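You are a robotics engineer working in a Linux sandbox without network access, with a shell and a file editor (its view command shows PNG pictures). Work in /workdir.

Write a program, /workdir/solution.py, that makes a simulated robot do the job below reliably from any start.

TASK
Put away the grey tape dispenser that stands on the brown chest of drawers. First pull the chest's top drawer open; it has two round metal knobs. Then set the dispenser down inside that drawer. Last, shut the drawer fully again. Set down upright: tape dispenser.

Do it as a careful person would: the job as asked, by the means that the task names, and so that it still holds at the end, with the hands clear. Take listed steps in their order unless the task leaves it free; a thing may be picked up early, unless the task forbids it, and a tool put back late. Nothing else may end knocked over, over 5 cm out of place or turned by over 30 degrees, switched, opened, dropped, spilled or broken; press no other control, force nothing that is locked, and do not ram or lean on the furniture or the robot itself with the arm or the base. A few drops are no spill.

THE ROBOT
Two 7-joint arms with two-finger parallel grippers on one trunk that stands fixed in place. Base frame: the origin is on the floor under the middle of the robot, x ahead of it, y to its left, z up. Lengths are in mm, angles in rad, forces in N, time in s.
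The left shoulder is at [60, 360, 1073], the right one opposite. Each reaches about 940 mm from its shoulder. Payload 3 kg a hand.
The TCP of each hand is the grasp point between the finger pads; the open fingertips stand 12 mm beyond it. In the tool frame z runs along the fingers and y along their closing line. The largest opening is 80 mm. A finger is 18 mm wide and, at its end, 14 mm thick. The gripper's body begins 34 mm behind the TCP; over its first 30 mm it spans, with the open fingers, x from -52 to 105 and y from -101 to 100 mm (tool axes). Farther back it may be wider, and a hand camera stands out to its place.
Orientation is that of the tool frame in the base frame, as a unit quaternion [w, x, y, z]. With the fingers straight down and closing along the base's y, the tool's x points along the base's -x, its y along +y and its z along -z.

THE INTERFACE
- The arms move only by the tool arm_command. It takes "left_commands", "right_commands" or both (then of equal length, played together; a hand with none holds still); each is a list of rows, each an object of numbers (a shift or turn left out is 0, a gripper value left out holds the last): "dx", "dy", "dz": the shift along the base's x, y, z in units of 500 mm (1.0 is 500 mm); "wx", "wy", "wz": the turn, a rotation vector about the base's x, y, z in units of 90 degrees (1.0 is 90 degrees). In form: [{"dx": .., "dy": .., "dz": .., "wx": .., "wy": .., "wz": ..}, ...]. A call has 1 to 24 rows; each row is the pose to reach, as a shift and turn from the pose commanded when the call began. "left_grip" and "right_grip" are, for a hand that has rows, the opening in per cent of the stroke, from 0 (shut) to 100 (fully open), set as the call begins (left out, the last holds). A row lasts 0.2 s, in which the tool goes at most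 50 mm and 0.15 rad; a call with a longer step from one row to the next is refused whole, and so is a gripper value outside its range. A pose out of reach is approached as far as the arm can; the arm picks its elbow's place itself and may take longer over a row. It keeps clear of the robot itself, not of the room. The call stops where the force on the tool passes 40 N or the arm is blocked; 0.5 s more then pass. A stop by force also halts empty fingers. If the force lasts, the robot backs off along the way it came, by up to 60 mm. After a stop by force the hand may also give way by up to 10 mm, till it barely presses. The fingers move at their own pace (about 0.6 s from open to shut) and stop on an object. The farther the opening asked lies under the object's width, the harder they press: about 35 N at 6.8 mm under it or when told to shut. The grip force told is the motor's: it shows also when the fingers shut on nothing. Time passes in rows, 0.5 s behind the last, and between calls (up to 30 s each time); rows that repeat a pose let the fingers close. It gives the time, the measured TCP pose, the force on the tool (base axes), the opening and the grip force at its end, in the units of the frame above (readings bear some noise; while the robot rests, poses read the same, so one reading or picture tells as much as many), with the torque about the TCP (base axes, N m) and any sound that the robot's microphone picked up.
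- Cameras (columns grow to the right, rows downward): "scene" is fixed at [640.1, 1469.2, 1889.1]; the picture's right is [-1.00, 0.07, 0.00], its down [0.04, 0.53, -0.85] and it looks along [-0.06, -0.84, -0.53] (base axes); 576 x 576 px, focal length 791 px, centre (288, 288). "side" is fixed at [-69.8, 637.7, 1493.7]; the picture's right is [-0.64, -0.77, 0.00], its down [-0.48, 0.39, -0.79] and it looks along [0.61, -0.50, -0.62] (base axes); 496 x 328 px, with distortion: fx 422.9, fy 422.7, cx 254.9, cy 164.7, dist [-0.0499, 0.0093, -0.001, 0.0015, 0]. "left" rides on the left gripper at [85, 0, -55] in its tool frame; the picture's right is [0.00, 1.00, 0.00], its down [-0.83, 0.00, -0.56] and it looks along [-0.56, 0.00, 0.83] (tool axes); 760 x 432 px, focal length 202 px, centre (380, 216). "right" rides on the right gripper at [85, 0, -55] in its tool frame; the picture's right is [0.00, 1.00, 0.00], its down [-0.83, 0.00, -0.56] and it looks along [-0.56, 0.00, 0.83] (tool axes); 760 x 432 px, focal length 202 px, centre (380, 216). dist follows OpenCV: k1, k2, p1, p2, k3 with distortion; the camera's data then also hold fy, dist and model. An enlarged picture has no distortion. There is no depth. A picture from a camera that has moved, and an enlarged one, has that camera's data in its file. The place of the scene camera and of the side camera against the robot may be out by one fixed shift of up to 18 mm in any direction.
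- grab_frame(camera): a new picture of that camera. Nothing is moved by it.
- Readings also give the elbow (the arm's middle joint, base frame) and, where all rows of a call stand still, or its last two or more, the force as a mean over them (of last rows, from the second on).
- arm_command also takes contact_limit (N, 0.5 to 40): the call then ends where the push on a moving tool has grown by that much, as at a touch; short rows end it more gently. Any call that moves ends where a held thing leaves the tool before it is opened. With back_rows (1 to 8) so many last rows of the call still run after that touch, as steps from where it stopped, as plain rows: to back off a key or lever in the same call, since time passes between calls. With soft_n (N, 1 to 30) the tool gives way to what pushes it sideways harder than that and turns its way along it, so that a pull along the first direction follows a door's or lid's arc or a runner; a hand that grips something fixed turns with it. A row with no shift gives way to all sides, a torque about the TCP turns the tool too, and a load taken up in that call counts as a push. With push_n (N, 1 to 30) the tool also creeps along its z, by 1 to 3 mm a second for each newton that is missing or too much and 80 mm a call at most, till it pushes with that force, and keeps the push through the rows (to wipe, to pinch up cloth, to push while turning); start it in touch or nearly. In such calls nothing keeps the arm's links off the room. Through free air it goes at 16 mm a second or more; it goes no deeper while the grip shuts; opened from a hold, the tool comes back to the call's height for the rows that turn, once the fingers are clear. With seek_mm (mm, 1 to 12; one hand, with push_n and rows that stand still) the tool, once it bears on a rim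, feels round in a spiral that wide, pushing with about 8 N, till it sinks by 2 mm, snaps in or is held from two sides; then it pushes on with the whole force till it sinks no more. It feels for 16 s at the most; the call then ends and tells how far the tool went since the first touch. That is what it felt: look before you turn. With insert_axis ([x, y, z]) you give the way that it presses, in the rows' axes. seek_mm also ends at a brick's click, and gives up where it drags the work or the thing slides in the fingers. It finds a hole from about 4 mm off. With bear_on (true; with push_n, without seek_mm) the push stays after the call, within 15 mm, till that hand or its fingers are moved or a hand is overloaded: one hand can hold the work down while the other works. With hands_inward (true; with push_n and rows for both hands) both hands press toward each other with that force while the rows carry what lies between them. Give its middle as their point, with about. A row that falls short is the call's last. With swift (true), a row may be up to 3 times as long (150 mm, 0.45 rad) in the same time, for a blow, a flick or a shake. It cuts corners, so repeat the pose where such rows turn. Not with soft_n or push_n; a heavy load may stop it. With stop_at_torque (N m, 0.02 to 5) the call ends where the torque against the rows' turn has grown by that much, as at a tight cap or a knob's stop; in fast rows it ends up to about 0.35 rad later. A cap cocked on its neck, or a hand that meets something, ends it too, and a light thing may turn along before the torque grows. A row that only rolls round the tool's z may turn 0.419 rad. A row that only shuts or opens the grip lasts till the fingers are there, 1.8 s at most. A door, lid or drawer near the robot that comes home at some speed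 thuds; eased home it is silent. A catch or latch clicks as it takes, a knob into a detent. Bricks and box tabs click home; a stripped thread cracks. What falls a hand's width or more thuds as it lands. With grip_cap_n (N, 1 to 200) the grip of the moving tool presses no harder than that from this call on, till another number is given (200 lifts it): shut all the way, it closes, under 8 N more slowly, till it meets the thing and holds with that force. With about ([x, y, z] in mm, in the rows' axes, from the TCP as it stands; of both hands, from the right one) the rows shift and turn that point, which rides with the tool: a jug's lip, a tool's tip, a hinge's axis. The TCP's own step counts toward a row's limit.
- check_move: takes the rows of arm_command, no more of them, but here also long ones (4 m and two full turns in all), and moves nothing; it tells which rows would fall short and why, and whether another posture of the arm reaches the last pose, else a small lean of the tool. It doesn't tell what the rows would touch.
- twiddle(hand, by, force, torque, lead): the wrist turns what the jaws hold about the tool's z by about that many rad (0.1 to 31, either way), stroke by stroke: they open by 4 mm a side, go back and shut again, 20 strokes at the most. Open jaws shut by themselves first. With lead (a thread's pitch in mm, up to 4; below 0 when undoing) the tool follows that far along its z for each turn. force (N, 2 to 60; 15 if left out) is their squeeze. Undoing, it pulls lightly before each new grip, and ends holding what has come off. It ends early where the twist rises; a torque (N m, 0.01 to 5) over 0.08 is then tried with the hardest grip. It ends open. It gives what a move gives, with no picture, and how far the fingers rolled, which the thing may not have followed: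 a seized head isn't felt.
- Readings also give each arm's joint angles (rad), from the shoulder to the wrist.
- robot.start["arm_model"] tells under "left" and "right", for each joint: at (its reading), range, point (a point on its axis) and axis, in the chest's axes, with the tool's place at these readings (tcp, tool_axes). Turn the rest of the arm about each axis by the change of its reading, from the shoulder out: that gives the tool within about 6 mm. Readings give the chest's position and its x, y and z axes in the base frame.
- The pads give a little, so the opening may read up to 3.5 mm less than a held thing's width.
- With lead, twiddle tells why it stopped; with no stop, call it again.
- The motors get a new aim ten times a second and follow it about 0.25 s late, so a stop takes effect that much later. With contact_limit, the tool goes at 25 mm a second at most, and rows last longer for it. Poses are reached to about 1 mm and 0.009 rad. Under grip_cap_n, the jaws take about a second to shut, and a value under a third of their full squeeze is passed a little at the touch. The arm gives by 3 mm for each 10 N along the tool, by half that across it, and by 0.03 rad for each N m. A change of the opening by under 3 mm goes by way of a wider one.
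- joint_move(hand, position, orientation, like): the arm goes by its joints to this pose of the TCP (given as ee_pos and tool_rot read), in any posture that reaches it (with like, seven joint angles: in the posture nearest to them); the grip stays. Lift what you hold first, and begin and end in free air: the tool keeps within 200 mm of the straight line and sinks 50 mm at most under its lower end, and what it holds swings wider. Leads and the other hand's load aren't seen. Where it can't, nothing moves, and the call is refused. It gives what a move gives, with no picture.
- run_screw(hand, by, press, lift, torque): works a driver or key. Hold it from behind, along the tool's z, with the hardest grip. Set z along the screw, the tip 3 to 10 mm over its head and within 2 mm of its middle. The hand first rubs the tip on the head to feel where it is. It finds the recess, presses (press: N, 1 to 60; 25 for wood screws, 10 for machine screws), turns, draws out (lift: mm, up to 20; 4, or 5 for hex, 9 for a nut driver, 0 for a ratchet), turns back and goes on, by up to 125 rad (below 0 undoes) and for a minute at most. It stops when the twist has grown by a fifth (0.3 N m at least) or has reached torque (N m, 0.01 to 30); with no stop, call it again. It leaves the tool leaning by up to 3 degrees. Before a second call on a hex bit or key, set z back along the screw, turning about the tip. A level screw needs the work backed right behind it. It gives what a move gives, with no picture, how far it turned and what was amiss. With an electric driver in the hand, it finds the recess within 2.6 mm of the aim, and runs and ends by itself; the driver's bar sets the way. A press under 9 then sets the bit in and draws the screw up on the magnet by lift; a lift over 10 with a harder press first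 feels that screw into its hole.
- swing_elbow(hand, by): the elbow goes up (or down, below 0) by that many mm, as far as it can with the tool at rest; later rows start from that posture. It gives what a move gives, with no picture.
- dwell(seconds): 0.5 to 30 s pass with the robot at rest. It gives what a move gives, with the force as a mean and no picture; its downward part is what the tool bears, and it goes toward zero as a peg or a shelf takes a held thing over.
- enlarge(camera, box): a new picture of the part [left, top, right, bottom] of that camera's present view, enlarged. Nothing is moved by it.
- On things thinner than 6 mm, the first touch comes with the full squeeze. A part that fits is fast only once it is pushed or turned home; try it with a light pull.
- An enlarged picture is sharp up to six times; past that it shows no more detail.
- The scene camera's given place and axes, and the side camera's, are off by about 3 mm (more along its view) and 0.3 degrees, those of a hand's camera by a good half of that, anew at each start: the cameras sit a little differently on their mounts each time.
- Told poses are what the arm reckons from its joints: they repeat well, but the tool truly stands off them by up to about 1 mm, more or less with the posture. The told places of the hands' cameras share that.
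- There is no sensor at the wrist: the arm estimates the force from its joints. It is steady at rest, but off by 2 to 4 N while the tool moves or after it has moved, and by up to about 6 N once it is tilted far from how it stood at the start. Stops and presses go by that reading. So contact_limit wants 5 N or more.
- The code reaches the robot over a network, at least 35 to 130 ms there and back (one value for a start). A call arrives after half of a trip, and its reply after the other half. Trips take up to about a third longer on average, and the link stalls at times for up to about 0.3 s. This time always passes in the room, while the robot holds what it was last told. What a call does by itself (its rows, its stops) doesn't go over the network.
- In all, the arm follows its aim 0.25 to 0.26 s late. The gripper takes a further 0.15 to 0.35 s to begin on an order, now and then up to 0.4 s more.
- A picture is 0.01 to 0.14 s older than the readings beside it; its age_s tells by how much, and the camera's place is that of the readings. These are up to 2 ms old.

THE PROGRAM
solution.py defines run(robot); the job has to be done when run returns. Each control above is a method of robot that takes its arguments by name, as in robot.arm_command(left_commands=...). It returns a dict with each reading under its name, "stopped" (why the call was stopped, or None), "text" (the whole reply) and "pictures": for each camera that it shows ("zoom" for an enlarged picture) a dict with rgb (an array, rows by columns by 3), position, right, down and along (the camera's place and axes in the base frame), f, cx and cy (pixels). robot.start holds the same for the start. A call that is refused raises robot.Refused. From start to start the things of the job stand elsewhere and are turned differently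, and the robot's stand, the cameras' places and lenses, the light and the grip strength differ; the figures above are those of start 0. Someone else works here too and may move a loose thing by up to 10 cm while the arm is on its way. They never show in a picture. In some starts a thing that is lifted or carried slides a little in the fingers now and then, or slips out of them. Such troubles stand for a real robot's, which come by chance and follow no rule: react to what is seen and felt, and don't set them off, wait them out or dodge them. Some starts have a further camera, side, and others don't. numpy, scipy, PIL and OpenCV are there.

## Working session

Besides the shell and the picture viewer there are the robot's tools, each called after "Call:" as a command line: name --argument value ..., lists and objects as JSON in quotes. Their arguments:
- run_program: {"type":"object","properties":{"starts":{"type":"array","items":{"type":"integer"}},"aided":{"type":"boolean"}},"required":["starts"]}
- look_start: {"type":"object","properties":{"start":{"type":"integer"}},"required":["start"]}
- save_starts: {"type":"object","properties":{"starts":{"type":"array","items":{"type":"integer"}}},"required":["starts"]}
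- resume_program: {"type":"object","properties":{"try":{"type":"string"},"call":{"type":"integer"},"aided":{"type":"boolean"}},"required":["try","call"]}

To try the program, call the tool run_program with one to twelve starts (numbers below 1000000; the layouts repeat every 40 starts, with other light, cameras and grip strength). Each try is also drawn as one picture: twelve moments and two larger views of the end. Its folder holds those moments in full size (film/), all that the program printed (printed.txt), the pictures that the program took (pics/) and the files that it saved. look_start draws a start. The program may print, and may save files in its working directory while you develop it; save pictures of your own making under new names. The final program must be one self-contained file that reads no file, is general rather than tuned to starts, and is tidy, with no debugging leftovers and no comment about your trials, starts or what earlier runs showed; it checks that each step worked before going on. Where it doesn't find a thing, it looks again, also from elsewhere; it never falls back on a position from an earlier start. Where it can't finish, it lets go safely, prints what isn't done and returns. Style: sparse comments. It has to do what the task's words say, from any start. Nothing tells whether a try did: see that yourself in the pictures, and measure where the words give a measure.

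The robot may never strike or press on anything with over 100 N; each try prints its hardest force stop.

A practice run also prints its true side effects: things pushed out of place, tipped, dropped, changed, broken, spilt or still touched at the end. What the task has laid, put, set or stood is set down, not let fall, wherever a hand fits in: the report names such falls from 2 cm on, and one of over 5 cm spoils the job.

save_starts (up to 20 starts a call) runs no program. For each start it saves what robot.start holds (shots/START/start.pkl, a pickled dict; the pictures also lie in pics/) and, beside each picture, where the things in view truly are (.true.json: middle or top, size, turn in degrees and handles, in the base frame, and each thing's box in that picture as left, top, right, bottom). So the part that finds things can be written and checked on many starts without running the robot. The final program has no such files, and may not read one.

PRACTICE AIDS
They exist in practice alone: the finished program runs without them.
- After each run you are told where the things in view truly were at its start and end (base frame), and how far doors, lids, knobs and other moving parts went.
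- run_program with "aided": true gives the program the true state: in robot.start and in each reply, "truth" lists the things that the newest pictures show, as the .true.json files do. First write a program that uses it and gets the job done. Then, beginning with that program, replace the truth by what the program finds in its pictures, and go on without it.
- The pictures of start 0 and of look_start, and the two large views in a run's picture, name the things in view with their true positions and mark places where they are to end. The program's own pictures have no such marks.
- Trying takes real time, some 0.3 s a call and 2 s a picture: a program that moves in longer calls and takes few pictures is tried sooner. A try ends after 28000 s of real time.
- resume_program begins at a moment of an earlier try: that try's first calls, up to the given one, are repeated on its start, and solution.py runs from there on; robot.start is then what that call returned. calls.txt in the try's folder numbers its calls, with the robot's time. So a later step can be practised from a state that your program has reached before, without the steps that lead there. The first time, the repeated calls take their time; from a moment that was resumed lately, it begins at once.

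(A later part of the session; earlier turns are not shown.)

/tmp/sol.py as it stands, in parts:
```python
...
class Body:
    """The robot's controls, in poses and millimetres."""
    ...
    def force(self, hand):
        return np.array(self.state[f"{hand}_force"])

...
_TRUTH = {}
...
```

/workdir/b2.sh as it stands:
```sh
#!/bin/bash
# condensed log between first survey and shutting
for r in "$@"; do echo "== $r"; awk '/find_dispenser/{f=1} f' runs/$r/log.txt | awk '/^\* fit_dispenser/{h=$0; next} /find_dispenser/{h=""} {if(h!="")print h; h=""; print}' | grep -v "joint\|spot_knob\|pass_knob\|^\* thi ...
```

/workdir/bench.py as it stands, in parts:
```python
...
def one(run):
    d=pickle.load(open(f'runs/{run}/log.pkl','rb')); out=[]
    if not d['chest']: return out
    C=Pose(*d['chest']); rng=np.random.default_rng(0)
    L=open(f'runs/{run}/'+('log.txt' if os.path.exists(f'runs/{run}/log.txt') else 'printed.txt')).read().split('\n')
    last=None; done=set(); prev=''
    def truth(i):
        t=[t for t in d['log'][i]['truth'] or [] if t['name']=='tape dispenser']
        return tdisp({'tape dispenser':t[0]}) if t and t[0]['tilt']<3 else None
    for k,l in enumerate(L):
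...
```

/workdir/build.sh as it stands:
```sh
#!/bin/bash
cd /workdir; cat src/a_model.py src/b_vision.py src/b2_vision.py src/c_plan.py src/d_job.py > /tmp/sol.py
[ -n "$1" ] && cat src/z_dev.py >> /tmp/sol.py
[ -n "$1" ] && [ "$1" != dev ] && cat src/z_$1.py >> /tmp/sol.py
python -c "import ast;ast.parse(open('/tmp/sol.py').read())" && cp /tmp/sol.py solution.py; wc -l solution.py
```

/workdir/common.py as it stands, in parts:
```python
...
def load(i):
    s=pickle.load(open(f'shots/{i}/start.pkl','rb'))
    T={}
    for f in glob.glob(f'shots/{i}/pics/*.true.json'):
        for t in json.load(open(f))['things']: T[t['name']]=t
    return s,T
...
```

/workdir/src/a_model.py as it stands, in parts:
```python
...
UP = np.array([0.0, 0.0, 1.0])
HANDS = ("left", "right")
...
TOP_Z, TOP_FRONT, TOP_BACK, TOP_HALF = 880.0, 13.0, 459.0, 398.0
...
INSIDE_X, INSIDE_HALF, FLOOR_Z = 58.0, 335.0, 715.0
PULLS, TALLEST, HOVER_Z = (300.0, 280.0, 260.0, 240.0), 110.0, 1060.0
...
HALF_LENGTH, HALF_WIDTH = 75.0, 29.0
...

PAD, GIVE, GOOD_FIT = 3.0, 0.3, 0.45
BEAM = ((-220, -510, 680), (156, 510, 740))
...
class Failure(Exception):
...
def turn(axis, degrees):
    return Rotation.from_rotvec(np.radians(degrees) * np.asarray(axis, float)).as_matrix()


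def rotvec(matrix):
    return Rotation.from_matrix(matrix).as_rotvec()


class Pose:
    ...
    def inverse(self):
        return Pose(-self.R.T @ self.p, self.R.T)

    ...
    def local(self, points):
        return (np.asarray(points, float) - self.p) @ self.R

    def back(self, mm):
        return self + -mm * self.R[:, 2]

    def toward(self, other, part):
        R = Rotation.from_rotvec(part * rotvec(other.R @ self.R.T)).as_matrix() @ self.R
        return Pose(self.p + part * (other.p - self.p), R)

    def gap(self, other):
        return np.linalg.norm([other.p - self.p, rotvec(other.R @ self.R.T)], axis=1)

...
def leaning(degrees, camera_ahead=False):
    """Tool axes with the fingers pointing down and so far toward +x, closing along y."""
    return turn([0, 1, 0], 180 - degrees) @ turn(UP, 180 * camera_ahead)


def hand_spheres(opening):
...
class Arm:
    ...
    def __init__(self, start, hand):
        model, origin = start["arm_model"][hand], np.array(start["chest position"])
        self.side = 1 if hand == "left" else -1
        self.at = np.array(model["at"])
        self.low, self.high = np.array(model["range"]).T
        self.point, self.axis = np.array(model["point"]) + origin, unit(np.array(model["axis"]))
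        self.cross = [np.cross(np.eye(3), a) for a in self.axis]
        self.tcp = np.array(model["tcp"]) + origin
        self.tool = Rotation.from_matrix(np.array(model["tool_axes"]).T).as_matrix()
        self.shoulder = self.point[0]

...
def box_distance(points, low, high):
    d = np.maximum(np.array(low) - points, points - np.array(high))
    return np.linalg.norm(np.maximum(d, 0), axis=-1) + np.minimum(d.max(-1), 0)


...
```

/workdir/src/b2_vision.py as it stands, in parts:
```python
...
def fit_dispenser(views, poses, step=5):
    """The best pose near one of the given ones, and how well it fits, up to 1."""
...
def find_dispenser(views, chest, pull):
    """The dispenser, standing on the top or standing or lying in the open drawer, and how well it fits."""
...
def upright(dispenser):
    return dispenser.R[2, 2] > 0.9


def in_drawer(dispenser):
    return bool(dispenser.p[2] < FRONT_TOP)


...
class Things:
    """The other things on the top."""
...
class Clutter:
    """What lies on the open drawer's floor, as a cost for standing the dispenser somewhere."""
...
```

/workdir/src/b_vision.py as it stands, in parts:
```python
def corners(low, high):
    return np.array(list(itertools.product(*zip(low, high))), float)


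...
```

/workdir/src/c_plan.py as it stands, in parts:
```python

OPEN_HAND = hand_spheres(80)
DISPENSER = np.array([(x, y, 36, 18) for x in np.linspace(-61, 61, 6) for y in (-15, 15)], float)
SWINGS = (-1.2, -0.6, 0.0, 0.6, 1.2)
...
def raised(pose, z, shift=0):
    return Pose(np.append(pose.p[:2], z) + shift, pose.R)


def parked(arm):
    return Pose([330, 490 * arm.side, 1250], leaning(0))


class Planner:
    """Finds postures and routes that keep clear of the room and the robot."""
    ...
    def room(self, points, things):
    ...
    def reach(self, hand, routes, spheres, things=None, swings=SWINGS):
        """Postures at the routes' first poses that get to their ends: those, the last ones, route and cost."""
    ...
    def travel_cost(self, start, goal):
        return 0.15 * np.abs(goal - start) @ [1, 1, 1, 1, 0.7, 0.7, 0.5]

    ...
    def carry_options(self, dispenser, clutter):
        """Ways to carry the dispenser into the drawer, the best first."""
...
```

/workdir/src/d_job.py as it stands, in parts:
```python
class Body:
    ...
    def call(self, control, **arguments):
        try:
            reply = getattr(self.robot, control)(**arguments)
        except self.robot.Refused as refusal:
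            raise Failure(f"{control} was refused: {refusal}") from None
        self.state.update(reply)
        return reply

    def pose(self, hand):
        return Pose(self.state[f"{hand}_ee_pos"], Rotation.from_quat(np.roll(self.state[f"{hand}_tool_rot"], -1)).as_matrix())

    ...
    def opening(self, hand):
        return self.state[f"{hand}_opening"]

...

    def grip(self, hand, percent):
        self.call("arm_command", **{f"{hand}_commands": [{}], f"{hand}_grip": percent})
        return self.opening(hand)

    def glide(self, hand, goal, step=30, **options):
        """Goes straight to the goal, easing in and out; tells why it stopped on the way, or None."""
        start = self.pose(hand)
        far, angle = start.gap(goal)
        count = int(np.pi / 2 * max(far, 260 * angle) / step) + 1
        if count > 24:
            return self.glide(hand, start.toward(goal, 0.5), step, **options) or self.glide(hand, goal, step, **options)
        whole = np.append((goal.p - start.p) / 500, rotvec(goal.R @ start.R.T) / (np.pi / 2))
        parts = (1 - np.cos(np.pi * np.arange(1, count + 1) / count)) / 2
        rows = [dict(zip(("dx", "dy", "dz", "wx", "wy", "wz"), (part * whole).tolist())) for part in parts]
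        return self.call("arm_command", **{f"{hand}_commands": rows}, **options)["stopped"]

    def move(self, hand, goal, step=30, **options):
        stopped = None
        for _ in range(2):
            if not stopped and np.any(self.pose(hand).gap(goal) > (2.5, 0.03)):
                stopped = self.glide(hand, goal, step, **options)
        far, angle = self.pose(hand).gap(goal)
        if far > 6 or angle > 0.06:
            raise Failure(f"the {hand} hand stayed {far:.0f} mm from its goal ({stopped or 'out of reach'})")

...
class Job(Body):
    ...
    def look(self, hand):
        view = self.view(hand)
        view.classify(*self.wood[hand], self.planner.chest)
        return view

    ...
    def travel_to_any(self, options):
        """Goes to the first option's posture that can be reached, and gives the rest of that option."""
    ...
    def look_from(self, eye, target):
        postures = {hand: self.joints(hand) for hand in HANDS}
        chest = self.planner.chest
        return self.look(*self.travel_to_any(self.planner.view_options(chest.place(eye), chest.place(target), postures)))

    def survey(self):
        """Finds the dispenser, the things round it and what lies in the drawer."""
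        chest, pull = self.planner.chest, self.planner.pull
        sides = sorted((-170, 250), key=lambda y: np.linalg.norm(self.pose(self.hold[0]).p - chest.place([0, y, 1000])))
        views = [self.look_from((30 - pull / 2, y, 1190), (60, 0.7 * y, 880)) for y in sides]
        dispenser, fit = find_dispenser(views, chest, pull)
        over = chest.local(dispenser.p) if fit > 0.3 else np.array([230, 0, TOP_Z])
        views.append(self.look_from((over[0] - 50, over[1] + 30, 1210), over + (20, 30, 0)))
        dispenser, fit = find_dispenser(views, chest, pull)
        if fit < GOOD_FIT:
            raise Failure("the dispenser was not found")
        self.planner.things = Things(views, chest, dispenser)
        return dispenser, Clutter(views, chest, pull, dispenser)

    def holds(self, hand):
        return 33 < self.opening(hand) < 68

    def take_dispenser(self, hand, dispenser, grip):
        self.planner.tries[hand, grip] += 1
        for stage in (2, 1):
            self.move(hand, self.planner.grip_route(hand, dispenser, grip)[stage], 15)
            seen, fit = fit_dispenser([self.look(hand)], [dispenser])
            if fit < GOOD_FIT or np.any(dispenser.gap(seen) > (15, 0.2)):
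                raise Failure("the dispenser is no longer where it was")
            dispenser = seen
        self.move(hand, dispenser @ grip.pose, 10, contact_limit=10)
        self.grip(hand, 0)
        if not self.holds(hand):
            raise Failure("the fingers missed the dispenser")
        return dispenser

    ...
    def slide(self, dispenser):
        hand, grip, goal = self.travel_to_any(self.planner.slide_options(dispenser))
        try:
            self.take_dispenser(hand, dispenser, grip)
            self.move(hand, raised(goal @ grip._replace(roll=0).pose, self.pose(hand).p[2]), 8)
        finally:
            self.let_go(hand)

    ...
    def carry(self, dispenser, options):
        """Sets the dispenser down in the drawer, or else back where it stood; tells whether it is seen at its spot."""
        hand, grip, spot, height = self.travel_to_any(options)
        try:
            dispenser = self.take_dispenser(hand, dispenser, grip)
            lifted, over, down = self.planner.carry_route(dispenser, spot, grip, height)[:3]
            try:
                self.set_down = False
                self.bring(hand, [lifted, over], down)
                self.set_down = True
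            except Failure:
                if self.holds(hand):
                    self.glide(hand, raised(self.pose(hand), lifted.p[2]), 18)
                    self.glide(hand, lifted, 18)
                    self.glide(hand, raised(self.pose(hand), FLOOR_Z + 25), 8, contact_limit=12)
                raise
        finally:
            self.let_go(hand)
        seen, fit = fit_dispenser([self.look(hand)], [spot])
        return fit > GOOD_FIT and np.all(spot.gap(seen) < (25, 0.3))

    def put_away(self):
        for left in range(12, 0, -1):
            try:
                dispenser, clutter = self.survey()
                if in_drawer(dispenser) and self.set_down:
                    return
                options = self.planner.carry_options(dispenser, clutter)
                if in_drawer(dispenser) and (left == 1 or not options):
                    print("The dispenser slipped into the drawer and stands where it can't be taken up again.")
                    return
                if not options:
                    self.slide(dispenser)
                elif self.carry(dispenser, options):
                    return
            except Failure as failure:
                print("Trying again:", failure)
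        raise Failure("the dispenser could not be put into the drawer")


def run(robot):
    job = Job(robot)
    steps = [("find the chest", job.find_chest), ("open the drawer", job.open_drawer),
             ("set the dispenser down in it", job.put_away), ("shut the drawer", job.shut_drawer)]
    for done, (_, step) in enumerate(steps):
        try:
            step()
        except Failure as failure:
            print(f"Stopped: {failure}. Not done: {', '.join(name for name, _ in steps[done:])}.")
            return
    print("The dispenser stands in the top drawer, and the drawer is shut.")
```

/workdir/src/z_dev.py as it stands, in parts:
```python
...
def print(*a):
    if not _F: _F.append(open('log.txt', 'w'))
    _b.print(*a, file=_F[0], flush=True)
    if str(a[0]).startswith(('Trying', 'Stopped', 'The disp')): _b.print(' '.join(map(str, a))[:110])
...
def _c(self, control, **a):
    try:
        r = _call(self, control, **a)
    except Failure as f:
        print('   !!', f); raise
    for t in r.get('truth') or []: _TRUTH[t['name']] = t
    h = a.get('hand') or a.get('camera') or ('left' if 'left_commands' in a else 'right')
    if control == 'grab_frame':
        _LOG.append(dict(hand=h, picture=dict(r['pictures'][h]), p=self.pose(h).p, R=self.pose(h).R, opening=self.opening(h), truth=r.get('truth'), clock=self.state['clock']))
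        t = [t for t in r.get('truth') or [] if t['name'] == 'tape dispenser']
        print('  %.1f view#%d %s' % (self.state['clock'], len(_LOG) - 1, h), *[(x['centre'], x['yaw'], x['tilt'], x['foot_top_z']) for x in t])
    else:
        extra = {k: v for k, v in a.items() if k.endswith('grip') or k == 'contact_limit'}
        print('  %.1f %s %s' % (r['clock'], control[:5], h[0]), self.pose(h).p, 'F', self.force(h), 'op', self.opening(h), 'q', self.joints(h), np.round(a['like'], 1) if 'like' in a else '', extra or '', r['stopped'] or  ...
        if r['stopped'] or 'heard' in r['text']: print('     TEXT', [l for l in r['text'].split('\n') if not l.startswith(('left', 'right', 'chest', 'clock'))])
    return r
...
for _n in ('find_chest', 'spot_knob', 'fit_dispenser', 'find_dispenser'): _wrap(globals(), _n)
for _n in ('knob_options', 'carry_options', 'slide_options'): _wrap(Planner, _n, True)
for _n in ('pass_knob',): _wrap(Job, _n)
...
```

```bash
cd /workdir && python - <<'E'
s=open('src/c_plan.py').read()
s=s.replace("OPEN_HAND = hand_spheres(80)\n","OPEN_HAND, SHUT_HAND = hand_spheres(80), hand_spheres(0)\n")
s=s.replace('''def parked(arm):''','''def rolled(lying, degrees):
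    """The lying dispenser after rolling so far toward standing, over its foot's lower edge."""
    side = np.sign(lying.R[2, 1])
    edge = Pose([0, -side * HALF_WIDTH, 0], np.eye(3))
    return lying @ edge @ Pose([0, 0, 0], turn([-side, 0, 0], degrees)) @ edge.inverse()


def stroke(lying, shift):
    """The fingertips' way on the lying dispenser's side: to drag it by the shift or, with none, to roll it upright."""
    side = np.sign(lying.R[2, 1]) * HALF_WIDTH
    if shift is not None:
        return lying.place([5, side, 16]) + np.linspace(0, 1, 20)[:, None] * shift
    return np.array([rolled(lying, degrees).place([10, side, 3]) for degrees in np.linspace(0, 50, 20)])


def parked(arm):''')
s+='''
    def press_route(self, lying, shift, R):
        """Poses high over the stroke's beginning, on it, at its end, clear of the dispenser and high up."""
        first, last = (Pose(point, R).back(FINGERTIP) for point in stroke(lying, shift)[[0, -1]])
        clear = last + (30 * UP if shift is not None else 12 * UP - 35 * lying.R[:, 2])
        return [raised(first, HOVER_Z), first, last, clear, raised(clear, HOVER_Z)]

    def righting_options(self, lying, clutter):
        """Ways to roll the lying dispenser upright or, where it lacks the room, to drag it to the drawer's middle."""
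        low, high = (INSIDE_X - self.pull, -INSIDE_HALF), (TOP_FRONT + 60, INSIDE_HALF)
        standing, at = rolled(lying, 90), self.chest.local(lying.p)
        foot = self.chest.local(standing.place(corners((-75, -29, 0), (75, 29, 0))))
        to_middle = self.chest.R @ [(low[0] + TOP_FRONT) / 2 + 15 - at[0], np.clip(at[1], -150, 150) - at[1], 0]
        roomy = box_distance(foot[:, :2], low, high).max() < -5 and clutter(standing) < 5
        tools = [(abs(lean) / 15, turn(UP, a) @ leaning(lean)) for lean in (0, -18, 18) for a in range(0, 360, 20)]
        options = []
        for shift in [None, to_middle] if roomy or np.linalg.norm(to_middle) < 20 else [to_middle, None]:
            for hand in HANDS:
                q, _, index, cost = self.reach(hand, [self.press_route(lying, shift, R) for _, R in tools], SHUT_HAND, self.things)
                cost += self.travel_cost(self.rest[hand], q)
                options += [(c + tools[i][0], hand, posture, shift, tools[i][1]) for c, posture, i in zip(cost, q, index)]
            if options:
                break
        return sorted(options, key=lambda option: option[0])
'''
open('src/c_plan.py','w').write(s)
s=open('src/a_model.py').read()
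s=s.replace("PAD, GIVE, GOOD_FIT = 3.0, 0.3, 0.45","PAD, FINGERTIP, GIVE, GOOD_FIT = 3.0, 12.0, 0.3, 0.42")
open('src/a_model.py','w').write(s)

s=open('src/d_job.py').read()
old=s[s.index("    def grip(self, hand, percent):"):s.index("    def move(self, hand, goal")]
new='''    def grip(self, hand, percent):
        """Sets the opening; shutting fingers meet the thing softly before they squeeze."""
        for cap in (200,) if percent else (14, 200):
            self.call("arm_command", **{f"{hand}_commands": [{}], f"{hand}_grip": percent}, grip_cap_n=cap)
        return self.opening(hand)

    def follow(self, hand, shifts, spins=None, **options):
        """Goes through these shifts and turns from where the hand is; tells why it stopped on the way, or None."""
        rows = np.hstack([shifts / 500, np.zeros_like(shifts) if spins is None else spins / (np.pi / 2)])
        rows = [dict(zip(("dx", "dy", "dz", "wx", "wy", "wz"), row)) for row in rows.tolist()]
        return self.call("arm_command", **{f"{hand}_commands": rows}, **options)["stopped"]

    def glide(self, hand, goal, step=30, **options):
        """Goes straight to the goal, easing in and out."""
        start = self.pose(hand)
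        far, angle = start.gap(goal)
        count = int(np.pi / 2 * max(far, 260 * angle) / step) + 1
        if count > 24:
            return self.glide(hand, start.toward(goal, 0.5), step, **options) or self.glide(hand, goal, step, **options)
        parts = (1 - np.cos(np.pi * np.arange(1, count + 1) / count))[:, None] / 2
        return self.follow(hand, parts * (goal.p - start.p), parts * rotvec(goal.R @ start.R.T), **options)

'''
s=s.replace(old,new)
old=s[s.index("    def survey(self):"):s.index("    def holds(self, hand):")]
new='''    def survey(self):
        """Finds the dispenser, the things round it and what lies in the drawer."""
        chest, pull = self.planner.chest, self.planner.pull
        sides = sorted((-170, 250), key=lambda y: np.linalg.norm(self.pose(self.hold[0]).p - chest.place([0, y, 1000])))
        views = [self.look_from((30 - pull / 2, y, 1190), (60, 0.7 * y, TOP_Z)) for y in sides]
        dispenser, fit = find_dispenser(views, chest, pull)
        for place in ((40 - pull / 2, sides[1], FLOOR_Z), (40 - pull / 2, sides[0], FLOOR_Z), (230, 0, TOP_Z)):
            if fit < GOOD_FIT:
                views.append(self.look_over(np.array(place)))
                dispenser, fit = find_dispenser(views, chest, pull)
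        if fit > GOOD_FIT / 2:
            views.append(self.look_over(chest.local(dispenser.p)))
            dispenser, fit = find_dispenser(views, chest, pull)
        if fit < GOOD_FIT:
            raise Failure("the dispenser was not found")
        self.planner.things = Things(views, chest, dispenser)
        return dispenser, Clutter(views, chest, pull, dispenser)

    def look_over(self, place):
        return self.look_from((place[0] - 50, place[1] + 30, max(place[2] + 330, 1130)), place + (20, 30, 0))

    def confirm(self, hand, dispenser):
        seen, fit = fit_dispenser([self.look(hand)], [dispenser])
        if fit < GOOD_FIT or np.any(dispenser.gap(seen) > (15, 0.2)):
            raise Failure("the dispenser is not where it should be")
        return seen

'''
s=s.replace(old,new)
s=s.replace('''            seen, fit = fit_dispenser([self.look(hand)], [dispenser])
            if fit < GOOD_FIT or np.any(dispenser.gap(seen) > (15, 0.2)):
                raise Failure("the dispenser is no longer where it was")
            dispenser = seen
''','''            dispenser = self.confirm(hand, dispenser)
''')
s=s.replace('''        seen, fit = fit_dispenser([self.look(hand)], [spot])
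        return fit > GOOD_FIT and np.all(spot.gap(seen) < (25, 0.3))
''','''        self.confirm(hand, spot)

    def stand_up(self, lying, clutter):
        self.set_down = False
        hand, shift, R = self.travel_to_any(self.planner.righting_options(lying, clutter))
        try:
            self.move(hand, self.planner.press_route(lying, shift, R)[1] + 60 * UP, 20)
            lying = self.confirm(hand, lying)
            first, _, clear = self.planner.press_route(lying, shift, R)[1:4]
            self.grip(hand, 0)
            self.move(hand, first + 20 * UP, 12)
            if not self.glide(hand, first + -10 * UP, 3, contact_limit=7):
                raise Failure("the fingertips missed the dispenser")
            points = stroke(lying, shift)
            self.follow(hand, points - points[0], push_n=10)
            self.glide(hand, clear, 4)
        finally:
            self.glide(hand, raised(self.pose(hand), HOVER_Z))
            self.grip(hand, 100)
''')
s=s.replace("or else back where it stood; tells whether it is seen at its spot.","or else back where it stood.")
old=s[s.index("    def put_away(self):"):s.index("def run(robot)")]
new='''    def put_away(self):
        for left in range(14, 0, -1):
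            try:
                dispenser, clutter = self.survey()
                if not upright(dispenser):
                    self.stand_up(dispenser, clutter)
                    continue
                if in_drawer(dispenser) and self.set_down:
                    return
                options = self.planner.carry_options(dispenser, clutter)
                if options and left > 1:
                    return self.carry(dispenser, options)
                if in_drawer(dispenser):
                    return print("The dispenser slipped into the drawer; it is left standing where it came to rest.")
                self.slide(dispenser)
            except Failure as failure:
                print("Trying again:", failure)
        raise Failure("the dispenser could not be put into the drawer")


'''
s=s.replace(old,new)
open('src/d_job.py','w').write(s)
s=open('src/z_dev.py').read()
s=s.replace("('knob_options', 'carry_options', 'slide_options')","('knob_options', 'carry_options', 'slide_options', 'righting_options')").replace("or k == 'contact_limit'","or k in ('contact_limit', 'push_n')")
open('src/z_dev.py','w').write(s)
E
cat > mkres.py <<'E'
"""writes src/z_res.py: continue put_away from the end of a run"""
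import pickle,sys,re,numpy as np
run=sys.argv[1]; n=int(run.split('start')[1]); d=pickle.load(open(f'runs/{run}/log.pkl','rb')); st=pickle.load(open(f'shots/{n%40}/start.pkl','rb'))
pull=float(sys.argv[2]) if len(sys.argv)>2 else 299.0
J=lambda x: np.asarray(x).tolist()
am={h:{k:J(v) for k,v in m.items()} for h,m in st['arm_model'].items() if isinstance(m,dict)}
open('src/z_res.py','w').write(f'''

def run(robot):
    robot.start.setdefault('arm_model', {am})
    robot.start.setdefault('chest position', {J(st['chest position'])})
    job = Job(robot); job.call('dwell', seconds=0.5)
    job.planner = Planner(job.arms, Pose({J(d['chest'][0])}, {J(d['chest'][1])})); job.planner.pull = {pull}
    job.wood = { {h:J(v) for h,v in d['wood'].items()} }; job.hold = ('right',)
    su = Job.stand_up; cnt = [0]
    def su2(self, *a):
        cnt[0] += 1
        if cnt[0] > 4: raise SystemExit
        su(self, *a); self.look(self.hold[0])
    Job.stand_up = su2
    try: job.put_away()
    except SystemExit: pass
    finally: _pk.dump(dict(log=_LOG, wood=job.wood, chest=(job.planner.chest.p, job.planner.chest.R)), open('log.pkl', 'wb'))
''')
print(open(f'runs/{run}/calls.txt').read().split('\n')[-2])
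E
python mkres.py 014_start8 && ./build.sh res
```

```text
71 128.2 s arm_command
1269 solution.py
```

Call:
resume_program --try "014_start8" --call 71 --aided true

```text
start 8: the program ran to its end; ended at 324 s after 95 calls; force stops 4, the hardest at 40 N; side effects: dispenser tipped; dispenser was dropped, not set down; tape dispenser was let fall 21 cm into its place; picture: runs/016_start8/film.png
truly, at the start (base frame, mm): top supply chest drawer middle [805.0, -50.0, 749.0], slid to 0.0 (shut 0.0, open 343.0); tape dispenser middle [861.0, -65.0, 916.0], turned 178.0 degrees; folded cleaning cloth middle [877.0, -320.0, 890.0], turned -90.0 degrees; mug middle [797.0, 178.0, 927.0], turned -160.0 degrees; hole punch lever middle [970.0, 48.0, 938.0], turned to -0.0 degrees (shut 0.0, open 16.0)
truly, at the end (base frame, mm): top supply chest drawer middle [507.0, -50.0, 749.0], slid to 298.1 (shut 0.0, open 343.0); tape dispenser middle [508.0, -16.0, 744.0], turned 52.0 degrees; top supply chest drawer inside top [568.0, -50.0, 715.0], turned -90.0 degrees; pencil middle [413.0, 5.0, 726.0], turned -92.0 degrees; pencil middle [413.0, 4.0, 719.0], turned -92.0 degrees; pencil middle [398.0, 6.0, 719.0], turned -92.0 degrees; mug middle [797.0, 178.0, 927.0], turned -160.0 degrees; marker pen middle [418.0, 212.0, 724.0], turned -86.0 degrees
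truly, parts that move: top supply chest drawer slides from 0 (shut) to 343 (open) mm: 0 at the start, 0 to 300.2 on the way, 298.1 at the end; hole punch lever turns from 0 (shut) to 16 (open) degrees: -0 at the start, -0 to -0 on the way, -0 at the end; second supply chest drawer slides from 0 (shut) to 343 (open) mm: 0 at the start, 0 to 0 on the way, 0 at the end
```

```bash
cd /workdir && cat runs/016_start8/printed.txt | tail -5; ./b2.sh 016_start8 | head -42 | cut -c1-200
```

```text
== 016_start8
* find_dispenser (<[476.6   7.  744. ] 54.1>, 0.61) 1.1s
  139.0 view#2 right ([506.0, -16.0, 744.0], 52.0, 90, [715.0, 773.0])
* find_dispenser (<[476.3   7.  744. ] 54.0>, 0.60) 1.6s
* righting_options (342, (2.13, left, [0.52, 0.21, 0.12, 1.79, 0.16, 1.4, 0.59], [61.1, 0.1, 0.0], [[-0.95, 0.0, -0.31], [0.0, 1.0, 0.0], [0.31, 0.0, -0.95]])) 2.8s
  157.5 arm_c l [495.9   2.2 844.6] F [-0.1  2.3  3.6] op 79.9    
  157.5 view#3 left ([506.0, -16.0, 744.0], 52.0, 90, [715.0, 773.0])
* fit_dispenser (<[480.    9.2 744. ] 51.4>, 0.71) 0.2s
  162.7 arm_c l [495.9   2.2 844.8] F [-0.4  3.4  2.6] op 0.0  {'left_grip': 0}  
  163.4 arm_c l [495.9   2.2 844.8] F [-0.2  2.8  2.6] op 0.0  {'left_grip': 0}  
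  165.2 arm_c l [499.4   2.5 803.7] F [-0.5  0.3  3.1] op 0.0    
  167.8 arm_c l [499.7   2.5 788.1] F [0.2 1.7 2.7] op 0.0  {'contact_limit': 7} stopped in row 10 (left
  169.1 arm_c l [502.    2.4 788. ] F [-1.   1.4  2.4] op 0.0  {'push_n': 10} stopped in row 5 (left hand): the force on the tool passed its limit at 40 N (the readings a
     TEXT ['stops so far: 1, the hardest at 40 N', 'stopped in row 5 (left hand): the force on the tool passed its limit at 40 N (the readings are from after the stop)
  172.3 arm_c l [530.5   2.3 801.3] F [-1.3  0.3  1.9] op 0.0    
  175.4 arm_c l [560.6   3.  814.7] F [-1.6  2.8 -0.2] op 0.0    
  178.6 arm_c l [ 560.5    3.7 1059.5] F [-1.5  2.1  0.5] op 0.0    
  180.5 arm_c l [ 560.4    3.4 1059.6] F [-2.3  1.9  0.7] op 79.9  {'left_grip': 100}  
  180.5 view#4 right ([506.0, -16.0, 744.0], 52.0, 90, [715.0, 773.0])
  182.9 view#5 left ([506.0, -16.0, 744.0], 52.0, 90, [715.0, 773.0])
  187.0 view#6 left ([506.0, -16.0, 744.0], 52.0, 90, [715.0, 773.0])
* find_dispenser (<[481.1   7.5 744. ] 53.9>, 0.58) 1.1s
  189.9 view#7 left ([506.0, -16.0, 744.0], 52.0, 90, [715.0, 773.0])
* find_dispenser (<[480.7   7.3 744. ] 53.9>, 0.57) 1.6s
* righting_options (336, (1.67, left, [-0.32, 0.12, 1.04, 2.02, -0.12, 1.06, 0.07], [56.75, 0.09, 0.0], [[-0.77, 0.64, 0.0], [0.64, 0.77, -0.0], [-0.0, 0.0, -1.0]])) 2.4s
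  200.5 arm_c l [496.5   1.6 844.3] F [0.8 1.5 1.1] op 79.9    
  200.5 view#8 left ([506.0, -16.0, 744.0], 52.0, 90, [715.0, 773.0])
* fit_dispenser (<[483.1   9.5 744. ] 50.4>, 0.61) 0.1s
  204.7 arm_c l [496.5   1.5 844.5] F [-0.2  1.3  1.2] op 0.0  {'left_grip': 0}  
  205.4 arm_c l [496.4   1.5 844.5] F [-0.3  1.4  1. ] op 0.0  {'left_grip': 0}  
  207.2 arm_c l [498.9   3.1 805.3] F [-0.9  3.   4.8] op 0.0    
  210.0 arm_c l [498.3   3.1 785.8] F [2.5 1.4 3.6] op 0.0  {'contact_limit': 7} stopped in row 11 (left
     TEXT ['stops so far: 1, the hardest at 40 N', "stopped in row 11 (left
  211.3 arm_c l [500.    2.8 785.6] F [-1.3  1.6  3.4] op 0.0  {'push_n': 10} stopped in row 4 (left hand): the force on the tool passed its limit at 40 N (the readings a
     TEXT ['stops so far: 2, the hardest at 40 N', 'stopped in row 4 (left hand): the force on the tool passed its limit at 40 N (the readings are from after the stop)
  214.4 arm_c l [527.7   2.6 800.4] F [0.2 1.8 2.5] op 0.0    
  217.6 arm_c l [555.7   3.9 815.4] F [-2.1  2.   2.1] op 0.0    
  220.7 arm_c l [ 555.3    4.1 1059.3] F [ 1.2  0.7 -0.7] op 0.0    
  222.3 arm_c l [ 555.3    4.1 1059.3] F [ 1.5  0.8 -0.3] op 79.9  {'left_grip': 100}  
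  222.3 view#9 right ([506.0, -16.0, 744.0], 52.0, 90, [715.0, 773.0])
  226.0 view#10 left ([506.0, -16.0, 744.0], 52.0, 90, [715.0, 773.0])
  229.9 view#11 left ([506.0, -16.0, 744.0], 52.0, 90, [715.0, 773.0])
```

```bash
cd /workdir && grep -n " 167.8 \| 165.2 " runs/016_start8/calls.txt; cat > src/z_exp.py <<'E'

def run(robot):
    job = Body.__new__(Body); job.robot, job.state = robot, dict(robot.start); h = 'left'
    job.call('grab_frame', camera=h)
    f0 = job.force(h)
    def rep(r):
        t = {t['name']: t for t in r['truth']}; d = t.get('tape dispenser')
        _b.print(job.pose(h).p, job.force(h) - f0, d and (d['centre'], d['yaw'], d['tilt']), r['stopped'] and r['stopped'][:30] or '')
    def step(s):
        rep(job.call('arm_command', left_commands=[dict(dx=s[0] / 500, dy=s[1] / 500, dz=s[2] / 500)]))
    for k in range(5):
        step([0, 0, -np.clip(0.2 * (8 - (job.force(h) - f0)[2]), -2, 1)])
    for k in range(12):
        step([2, 0, -np.clip(0.15 * (8 - (job.force(h) - f0)[2]), -2, 1)])
    job.call('grab_frame', camera=h); step([0, 0, 30])
E
./build.sh exp
```

```text
89:89 165.2 s arm_command
90:90 167.8 s arm_command
1267 solution.py
```

Call:
resume_program --try "016_start8" --call 90 --aided true

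```text
start 8: the program ran to its end; ended at 182 s after 20 calls; force stops 1, the hardest at 40 N; side effects: dispenser tipped; dispenser was dropped, not set down; tape dispenser was let fall 21 cm into its place; picture: runs/017_start8/film.png
truly, at the start (base frame, mm): top supply chest drawer middle [805.0, -50.0, 749.0], slid to 0.0 (shut 0.0, open 343.0); tape dispenser middle [861.0, -65.0, 916.0], turned 178.0 degrees; folded cleaning cloth middle [877.0, -320.0, 890.0], turned -90.0 degrees; mug middle [797.0, 178.0, 927.0], turned -160.0 degrees; hole punch lever middle [970.0, 48.0, 938.0], turned to -0.0 degrees (shut 0.0, open 16.0)
truly, at the end (base frame, mm): top supply chest drawer middle [506.0, -50.0, 749.0], slid to 298.9 (shut 0.0, open 343.0); tape dispenser middle [507.0, -16.0, 744.0], turned 52.0 degrees; top supply chest drawer inside top [567.0, -50.0, 715.0], turned -90.0 degrees; pencil middle [413.0, 5.0, 726.0], turned -92.0 degrees; pencil middle [413.0, 4.0, 719.0], turned -92.0 degrees; pencil middle [397.0, 6.0, 719.0], turned -92.0 degrees; marker pen middle [417.0, 212.0, 724.0], turned -86.0 degrees; mug middle [797.0, 178.0, 927.0], turned -160.0 degrees; second supply chest drawer middle [805.0, -50.0, 566.0], slid to 0.0 (shut 0.0, open 343.0); ball of twine middle [60.0, -765.0, 1067.0], turned 0.0 degrees
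truly, parts that move: top supply chest drawer slides from 0 (shut) to 343 (open) mm: 0 at the start, 0 to 300.2 on the way, 298.9 at the end; hole punch lever turns from 0 (shut) to 16 (open) degrees: -0 at the start, -0 to -0 on the way, -0 at the end; second supply chest drawer slides from 0 (shut) to 343 (open) mm: 0 at the start, 0 to 0 on the way, 0 at the end
[499.5   2.6 787.9] [-0.1  0.6  2.5] ([506.0, -16.0, 744.0], 52.0, 90) 
[499.5   2.6 787.8] [-1.1  1.   5.4] ([506.0, -16.0, 744.0], 52.0, 90) 
[499.5   2.6 787.8] [-1.3  1.   5.5] ([506.0, -16.0, 744.0], 52.0, 90) 
[499.5   2.6 787.8] [-1.9  1.7  7.9] ([506.0, -16.0, 744.0], 52.0, 90) 
[499.5   2.6 787.8] [-1.8  1.7  7.9] ([506.0, -16.0, 744.0], 52.0, 90) 
[500.1   2.3 788. ] [-7.1  0.7  9.1] ([506.0, -16.0, 744.0], 52.0, 90) 
[502.5   2.1 788.1] [-5.2 -2.5  5.6] ([506.0, -16.0, 744.0], 52.0, 90) 
[503.8   1.8 788.2] [-8.6 -1.4 10.1] ([506.0, -16.0, 744.0], 52.0, 90) 
[505.6   2.2 788.1] [-8.4 -1.3  6.4] ([506.0, -16.0, 744.0], 52.0, 90) 
[508.7   1.8 788.1] [-5.9 -1.1  6.2] ([506.0, -16.0, 744.0], 52.0, 90) 
[510.    2.  788.2] [-7.  -0.4  6.4] ([506.0, -16.0, 744.0], 52.0, 90) 
[512.6   1.5 788.1] [-8.2 -0.8  9.8] ([507.0, -16.0, 744.0], 52.0, 90) 
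[513.2   1.7 788. ] [-8.1 -0.2  7.6] ([507.0, -16.0, 744.0], 52.0, 90) 
[516.6   2.2 788.3] [-2.6  0.2 -1.2] ([507.0, -16.0, 744.0], 52.0, 90) stopped in row 1 (left hand): 
[517.6   1.8 788.1] [-4.2  1.3  1.9] ([507.0, -16.0, 744.0], 52.0, 90) 
[519.4   1.4 788. ] [-7.  -0.7  5.7] ([507.0, -16.0, 744.0], 52.0, 90) 
[520.3   0.9 788.1] [-6.5 -2.1  5.7] ([507.0, -16.0, 744.0], 52.0, 90) 
[522.2   2.6 814.9] [-0.6  0.6 -1.9] ([507.0, -16.0, 744.0], 52.0, 90)
```

```bash
cd /workdir && cat > src/z_exp.py <<'E'

def run(robot):
    job = Body.__new__(Body); job.robot, job.state = robot, dict(robot.start); h = 'left'
    job.call('grab_frame', camera=h)
    R = turn(UP, 52) @ turn([1, 0, 0], 90); L = Pose(np.array([506, -16, 744.]) - 36 * R[:, 2], R)
    job.glide(h, job.pose(h) + 25 * UP)
    T = turn(UP, 0) @ leaning(0)
    pts = np.array([rolled(L, d).place([10, 29, 3]) for d in np.linspace(0, 66, 23)])
    job.move(h, Pose(pts[0], T).back(30)); job.glide(h, Pose(pts[0], T).back(2), 3, contact_limit=7)
    f0 = np.array([0, 0, 2.5])
    def step(s):
        r = job.call('arm_command', left_commands=[dict(dx=s[0] / 500, dy=s[1] / 500, dz=s[2] / 500)])
        d = _TRUTH['tape dispenser']
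        _b.print(job.pose(h).p, job.force(h) - f0, d['centre'], d['yaw'], d['tilt'], r['stopped'] and r['stopped'][:30] or '')
    for s in [np.zeros(3)] * 3 + list(np.diff(pts, axis=0)):
        step(s - UP * np.clip(0.15 * (7 - (job.force(h) - f0)[2]), -2, 1))
    job.glide(h, job.pose(h) + 15 * UP - 30 * R[:, 2], 4); step([0, 0, 40]); job.call('grab_frame', camera=h)
E
./build.sh exp
```

```text
1269 solution.py
```

Call:
resume_program --try "016_start8" --call 90 --aided true

```text
start 8: the program crashed; ended at 192 s after 29 calls; force stops 1, the hardest at 40 N; side effects: dispenser tipped; dispenser is still touched; chest drawer4 is still touched; dispenser was dropped, not set down; tape dispenser was let fall 21 cm into its place; picture: runs/018_start8/film.png
truly, at the start (base frame, mm): top supply chest drawer middle [805.0, -50.0, 749.0], slid to 0.0 (shut 0.0, open 343.0); tape dispenser middle [861.0, -65.0, 916.0], turned 178.0 degrees; folded cleaning cloth middle [877.0, -320.0, 890.0], turned -90.0 degrees; mug middle [797.0, 178.0, 927.0], turned -160.0 degrees; hole punch lever middle [970.0, 48.0, 938.0], turned to -0.0 degrees (shut 0.0, open 16.0)
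truly, at the end (base frame, mm): top supply chest drawer middle [478.0, -50.0, 749.0], slid to 327.8 (shut 0.0, open 343.0); tape dispenser middle [478.0, -16.0, 744.0], turned 53.0 degrees; top supply chest drawer inside top [538.0, -50.0, 715.0], turned -90.0 degrees; pencil middle [384.0, 5.0, 726.0], turned -92.0 degrees; pencil middle [384.0, 4.0, 719.0], turned -92.0 degrees; pencil middle [368.0, 6.0, 719.0], turned -92.0 degrees; marker pen middle [388.0, 212.0, 724.0], turned -86.0 degrees; mug middle [797.0, 178.0, 927.0], turned -160.0 degrees; second supply chest drawer middle [805.0, -50.0, 566.0], slid to 0.0 (shut 0.0, open 343.0); ball of twine middle [60.0, -765.0, 1067.0], turned 0.0 degrees
truly, parts that move: top supply chest drawer slides from 0 (shut) to 343 (open) mm: 0 at the start, 0 to 327.8 on the way, 327.8 at the end; hole punch lever turns from 0 (shut) to 16 (open) degrees: -0 at the start, -0 to -0 on the way, -0 at the end; second supply chest drawer slides from 0 (shut) to 343 (open) mm: 0 at the start, 0 to 0 on the way, 0 at the end
[486.9  12.3 786.8] [2.2 1.1 0.9] [506.0, -16.0, 744.0] 52.0 90 
[486.6  12.4 786.3] [3.4 1.9 0.8] [506.0, -16.0, 744.0] 52.0 90 
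[486.6  12.1 785.8] [0.8 3.1 2.5] [506.0, -16.0, 744.0] 52.0 90 
[486.6  12.3 785.8] [ 8.2 -1.7  2.7] [506.0, -16.0, 744.0] 52.0 90 
[486.1  12.9 786. ] [13.6 -8.2  2.2] [505.0, -16.0, 744.0] 52.0 90 
[484.1  13.3 786.2] [15.9 -8.6  1.8] [503.0, -16.0, 744.0] 52.0 90 
[481.3  14.8 785.9] [ 12.6 -11.5   5.1] [500.0, -16.0, 744.0] 52.0 90 
[478.8  15.1 786.1] [ 14.5 -14.5   6.2] [498.0, -16.0, 744.0] 52.0 90 
[475.1  20.4 786. ] [ 7.  -5.7 11.1] [496.0, -16.0, 744.0] 52.0 90 
[474.4  21.3 786. ] [ 12.5 -11.3  11.6] [495.0, -16.0, 744.0] 52.0 90 
[472.2  22.3 786.4] [ 17.  -13.2   7.4] [494.0, -16.0, 744.0] 52.0 90 
[470.6  23.2 786.3] [ 18.1 -13.2  10.8] [493.0, -16.0, 744.0] 52.0 90 
[468.4  23.4 786.3] [ 17.3 -13.4  14. ] [491.0, -16.0, 744.0] 52.0 89 
[465.8  26.  786.3] [ 14.3 -12.5  15.7] [489.0, -16.0, 744.0] 52.0 90 
[464.3  26.1 786.1] [ 15.8 -16.1  13.4] [488.0, -16.0, 744.0] 52.0 90 
[462.6  26.2 786.2] [ 15.8 -18.7  16.4] [486.0, -16.0, 744.0] 52.0 90 
[459.7  28.2 786.4] [ 14.9 -19.3  17.5] [484.0, -16.0, 744.0] 52.0 90 
[458.3  28.7 786.3] [ 16.7 -19.4  14.6] [483.0, -16.0, 744.0] 52.0 89 
[456.8  30.4 786.2] [ 15.1 -20.2  17.6] [482.0, -16.0, 744.0] 52.0 89 
[456.   30.5 786.3] [ 17.8 -21.8  18. ] [481.0, -16.0, 744.0] 52.0 89 
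[454.2  30.4 786.1] [ 18.2 -22.8  20.8] [479.0, -16.0, 744.0] 52.0 89 
[452.3  30.9 786.5] [ 1.1  1.9 -0.6] [478.0, -16.0, 744.0] 53.0 90 stopped in row 1 (left hand): 
[452.3  31.1 786.2] [ 1.9 -0.6  4.8] [478.0, -16.0, 744.0] 53.0 90 
[452.3  31.2 786.2] [ 4.8 -0.6 10.3] [478.0, -16.0, 744.0] 53.0 90 
[452.3  31.3 786.1] [ 4.9 -3.4 14.1] [478.0, -16.0, 744.0] 53.0 90 
Traceback (most recent call last):
  File "solution.py", line 1269, in run
    job.glide(h, job.pose(h) + 15 * UP - 30 * R[:, 2], 4); step([0, 0, 40]); job.call('grab_frame', camera=h)
                 ~~~~~~~~~~~~~~~~~~~~~~^~~~~~~~~~~~~~
TypeError: unsupported operand type(s) for -: 'Pose' and 'float'
```

```bash
cd /workdir && python - <<'E'
s=open('src/d_job.py').read()
s=s.replace('''            points = stroke(lying, shift)
            self.follow(hand, points - points[0], push_n=10)
''','''            for step in [0 * UP] * 2 + list(np.diff(stroke(lying, shift), axis=0)):
                missing = 7 - (self.force(hand) - unloaded)[2]
                self.follow(hand, (step - np.clip(0.15 * missing, -2, 1) * UP)[None])
''').replace('''            self.move(hand, first + 20 * UP, 12)
''','''            self.move(hand, first + 20 * UP, 12)
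            unloaded = self.force(hand)
''')
open('src/d_job.py','w').write(s)
s=open('src/c_plan.py').read()
s=s.replace("for shift in [None, to_middle] if roomy or np.linalg.norm(to_middle) < 20 else [to_middle, None]:","for shift in [None]:")
open('src/c_plan.py','w').write(s)
s=open('src/z_dev.py').read()
s=s.replace("'op', self.opening(h), 'q'","'op', self.opening(h), 'T%s' % _TRUTH.get('tape dispenser', {}).get('tilt'), 'q'")
open('src/z_dev.py','w').write(s)
E
sed -i 's/cnt\[0\] > 4/cnt[0] > 2/' mkres.py; python mkres.py 014_start8 && ./build.sh res
```

```text
71 128.2 s arm_command
1271 solution.py
```

Call:
resume_program --try "014_start8" --call 71 --aided true

```text
start 8: the program ran to its end; ended at 167 s after 22 calls; force stops 0; side effects: dispenser tipped; dispenser was dropped, not set down; tape dispenser was let fall 21 cm into its place; picture: runs/019_start8/film.png
truly, at the start (base frame, mm): top supply chest drawer middle [805.0, -50.0, 749.0], slid to 0.0 (shut 0.0, open 343.0); tape dispenser middle [861.0, -65.0, 916.0], turned 178.0 degrees; folded cleaning cloth middle [877.0, -320.0, 890.0], turned -90.0 degrees; mug middle [797.0, 178.0, 927.0], turned -160.0 degrees; hole punch lever middle [970.0, 48.0, 938.0], turned to -0.0 degrees (shut 0.0, open 16.0)
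truly, at the end (base frame, mm): top supply chest drawer middle [505.0, -50.0, 749.0], slid to 300.2 (shut 0.0, open 343.0); tape dispenser middle [506.0, -16.0, 744.0], turned 52.0 degrees; top supply chest drawer inside top [566.0, -50.0, 715.0], turned -90.0 degrees; pencil middle [411.0, 5.0, 726.0], turned -92.0 degrees; pencil middle [411.0, 4.0, 719.0], turned -92.0 degrees; pencil middle [396.0, 6.0, 719.0], turned -92.0 degrees; marker pen middle [416.0, 212.0, 724.0], turned -86.0 degrees; mug middle [797.0, 178.0, 927.0], turned -160.0 degrees
truly, parts that move: top supply chest drawer slides from 0 (shut) to 343 (open) mm: 0 at the start, 0 to 300.2 on the way, 300.2 at the end; hole punch lever turns from 0 (shut) to 16 (open) degrees: -0 at the start, -0 to -0 on the way, -0 at the end
Trying again: there is no way to reach it
Trying again: there is no way to reach it
```

```bash
cd /workdir && ./b2.sh 019_start8 | head -52 | cut -c1-150
```

```text
== 019_start8
* find_dispenser (<[477.1   7.3 744. ] 53.6>, 0.61) 1.1s
  139.1 view#2 right ([506.0, -16.0, 744.0], 52.0, 90, [715.0, 773.0])
* find_dispenser (<[476.5   6.6 744. ] 53.8>, 0.60) 1.6s
* righting_options () 2.3s
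Trying again: there is no way to reach it
  146.7 view#3 right ([506.0, -16.0, 744.0], 52.0, 90, [715.0, 773.0])
  150.7 view#4 right ([506.0, -16.0, 744.0], 52.0, 90, [715.0, 773.0])
* find_dispenser (<[476.8   7.4 744. ] 53.8>, 0.60) 0.9s
  153.3 view#5 right ([506.0, -16.0, 744.0], 52.0, 90, [715.0, 773.0])
* find_dispenser (<[475.9   6.5 744. ] 53.5>, 0.59) 1.4s
* righting_options () 2.2s
Trying again: there is no way to reach it
  159.8 view#6 right ([506.0, -16.0, 744.0], 52.0, 90, [715.0, 773.0])
  163.9 view#7 right ([506.0, -16.0, 744.0], 52.0, 90, [715.0, 773.0])
* find_dispenser (<[476.9   7.2 744. ] 54.3>, 0.61) 0.9s
  167.3 view#8 right ([506.0, -16.0, 744.0], 52.0, 90, [715.0, 773.0])
* find_dispenser (<[476.6   6.5 744. ] 53.2>, 0.60) 1.4s
```

```bash
cd /workdir && python - <<'E'
s=open('src/c_plan.py').read()
old=s[s.index("def stroke(lying, shift):"):s.index("def parked(arm):")]
new='''def stroke(lying, rolling):
    """The fingertips' way: on the lying dispenser's side to roll it upright, or else against its foot to make room."""
    side = np.sign(lying.R[2, 1])
    if rolling:
        return np.array([rolled(lying, degrees).place([10, side * HALF_WIDTH, 3]) for degrees in np.linspace(0, 50, 20)])
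    return lying.place([(5, -5 * side, -32), (5, -5 * side, 50)])


'''
s=s.replace(old,new)
old=s[s.index("    def press_route(self"):]
new='''    def stroke_route(self, lying, rolling, R):
        """Poses high over the stroke's beginning, on it, at its end, clear of the dispenser and high up."""
        first, last = (Pose(point, R).back(FINGERTIP) for point in stroke(lying, rolling)[[0, -1]])
        clear = last + (12 * UP - (35 if rolling else 12) * lying.R[:, 2])
        return [raised(first, HOVER_Z), first, last, clear, raised(clear, HOVER_Z)]

    def righting_options(self, lying, clutter):
        """Ways to roll the lying dispenser upright or, where there is no room for that, to push it on."""
        def fits(pose):
            body = self.chest.local(pose.place(DISPENSER[:, :3]))[:, :2]
            return box_distance(body, (INSIDE_X - self.pull, -INSIDE_HALF), (TOP_FRONT + 100, INSIDE_HALF)).max() < -22

        standing = rolled(lying, 90)
        strokes = [True] * int(fits(standing)) + [False] * int(fits(lying + 60 * lying.R[:, 2]))
        tools = [(abs(lean) / 15, turn(UP, a) @ leaning(lean)) for lean in (0, -18, 18) for a in range(0, 360, 20)]
        options = []
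        for rolling, hand in itertools.product(strokes, HANDS):
            routes = [self.stroke_route(lying, rolling, R) for _, R in tools]
            q, _, index, cost = self.reach(hand, routes, SHUT_HAND, self.things)
            cost += self.travel_cost(self.rest[hand], q) + (clutter(standing) if rolling else 10)
            options += [(c + tools[i][0], hand, posture, rolling, tools[i][1]) for c, posture, i in zip(cost, q, index)]
        return sorted(options, key=lambda option: option[0])
'''
s=s.replace(old,new)
open('src/c_plan.py','w').write(s)
s=open('src/d_job.py').read()
old=s[s.index("    def stand_up(self"):s.index("    def put_away")]
new='''    def roll_over(self, hand, first, points):
        """Presses the shut fingertips lightly on the dispenser's side and leads them through the points."""
        unloaded = self.force(hand)
        if not self.glide(hand, first + -10 * UP, 3, contact_limit=7):
            raise Failure("the fingertips missed the dispenser")
        for step in [0 * UP] * 2 + list(np.diff(points, axis=0)):
            missing = 7 - (self.force(hand) - unloaded)[2]
            self.follow(hand, (step - np.clip(0.15 * missing, -2, 1) * UP)[None])

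    def stand_up(self, lying, clutter):
        self.set_down = False
        hand, rolling, R = self.travel_to_any(self.planner.righting_options(lying, clutter))
        try:
            self.move(hand, raised(self.pose(hand), FLOOR_Z + 130), 20)
            lying = self.confirm(hand, lying)
            first, last, clear = self.planner.stroke_route(lying, rolling, R)[1:4]
            self.grip(hand, 0)
            self.move(hand, raised(first, FLOOR_Z + 90), 12)
            if rolling:
                self.roll_over(hand, first, stroke(lying, rolling))
            else:
                self.move(hand, first, 8, contact_limit=10)
                self.move(hand, last, 6, contact_limit=15)
            self.glide(hand, clear, 4)
        finally:
            self.glide(hand, raised(self.pose(hand), HOVER_Z))
            self.grip(hand, 100)

'''
s=s.replace(old,new)
open('src/d_job.py','w').write(s)
E
sed -i 's/cnt\[0\] > 2/cnt[0] > 3/' mkres.py; python mkres.py 014_start8 && ./build.sh res
```

```text
71 128.2 s arm_command
1278 solution.py
```

Call:
resume_program --try "014_start8" --call 71 --aided true

```text
start 8: the program ran to its end; ended at 348 s after 115 calls; force stops 0; side effects: none; picture: runs/020_start8/film.png
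truly, at the start (base frame, mm): top supply chest drawer middle [805.0, -50.0, 749.0], slid to 0.0 (shut 0.0, open 343.0); tape dispenser middle [861.0, -65.0, 916.0], turned 178.0 degrees; folded cleaning cloth middle [877.0, -320.0, 890.0], turned -90.0 degrees; mug middle [797.0, 178.0, 927.0], turned -160.0 degrees; hole punch lever middle [970.0, 48.0, 938.0], turned to -0.0 degrees (shut 0.0, open 16.0)
truly, at the end (base frame, mm): top supply chest drawer middle [505.0, -50.0, 749.0], slid to 300.0 (shut 0.0, open 343.0); tape dispenser middle [533.0, -118.0, 751.0], turned 0.0 degrees; top supply chest drawer inside top [566.0, -50.0, 715.0], turned -90.0 degrees; pencil middle [411.0, 5.0, 726.0], turned -92.0 degrees; pencil middle [411.0, 4.0, 719.0], turned -92.0 degrees; pencil middle [396.0, 6.0, 719.0], turned -92.0 degrees; mug middle [797.0, 178.0, 927.0], turned -160.0 degrees; folded cleaning cloth middle [877.0, -320.0, 890.0], turned -90.0 degrees; ball of twine middle [60.0, -765.0, 1067.0], turned 0.0 degrees
truly, parts that move: top supply chest drawer slides from 0 (shut) to 343 (open) mm: 0 at the start, 0 to 300.2 on the way, 300 at the end; hole punch lever turns from 0 (shut) to 16 (open) degrees: -0 at the start, -0 to -0 on the way, -0 at the end
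Trying again: the left hand stayed 12 mm from its goal (stopped in row 19 (left hand): the force on the tool c
```

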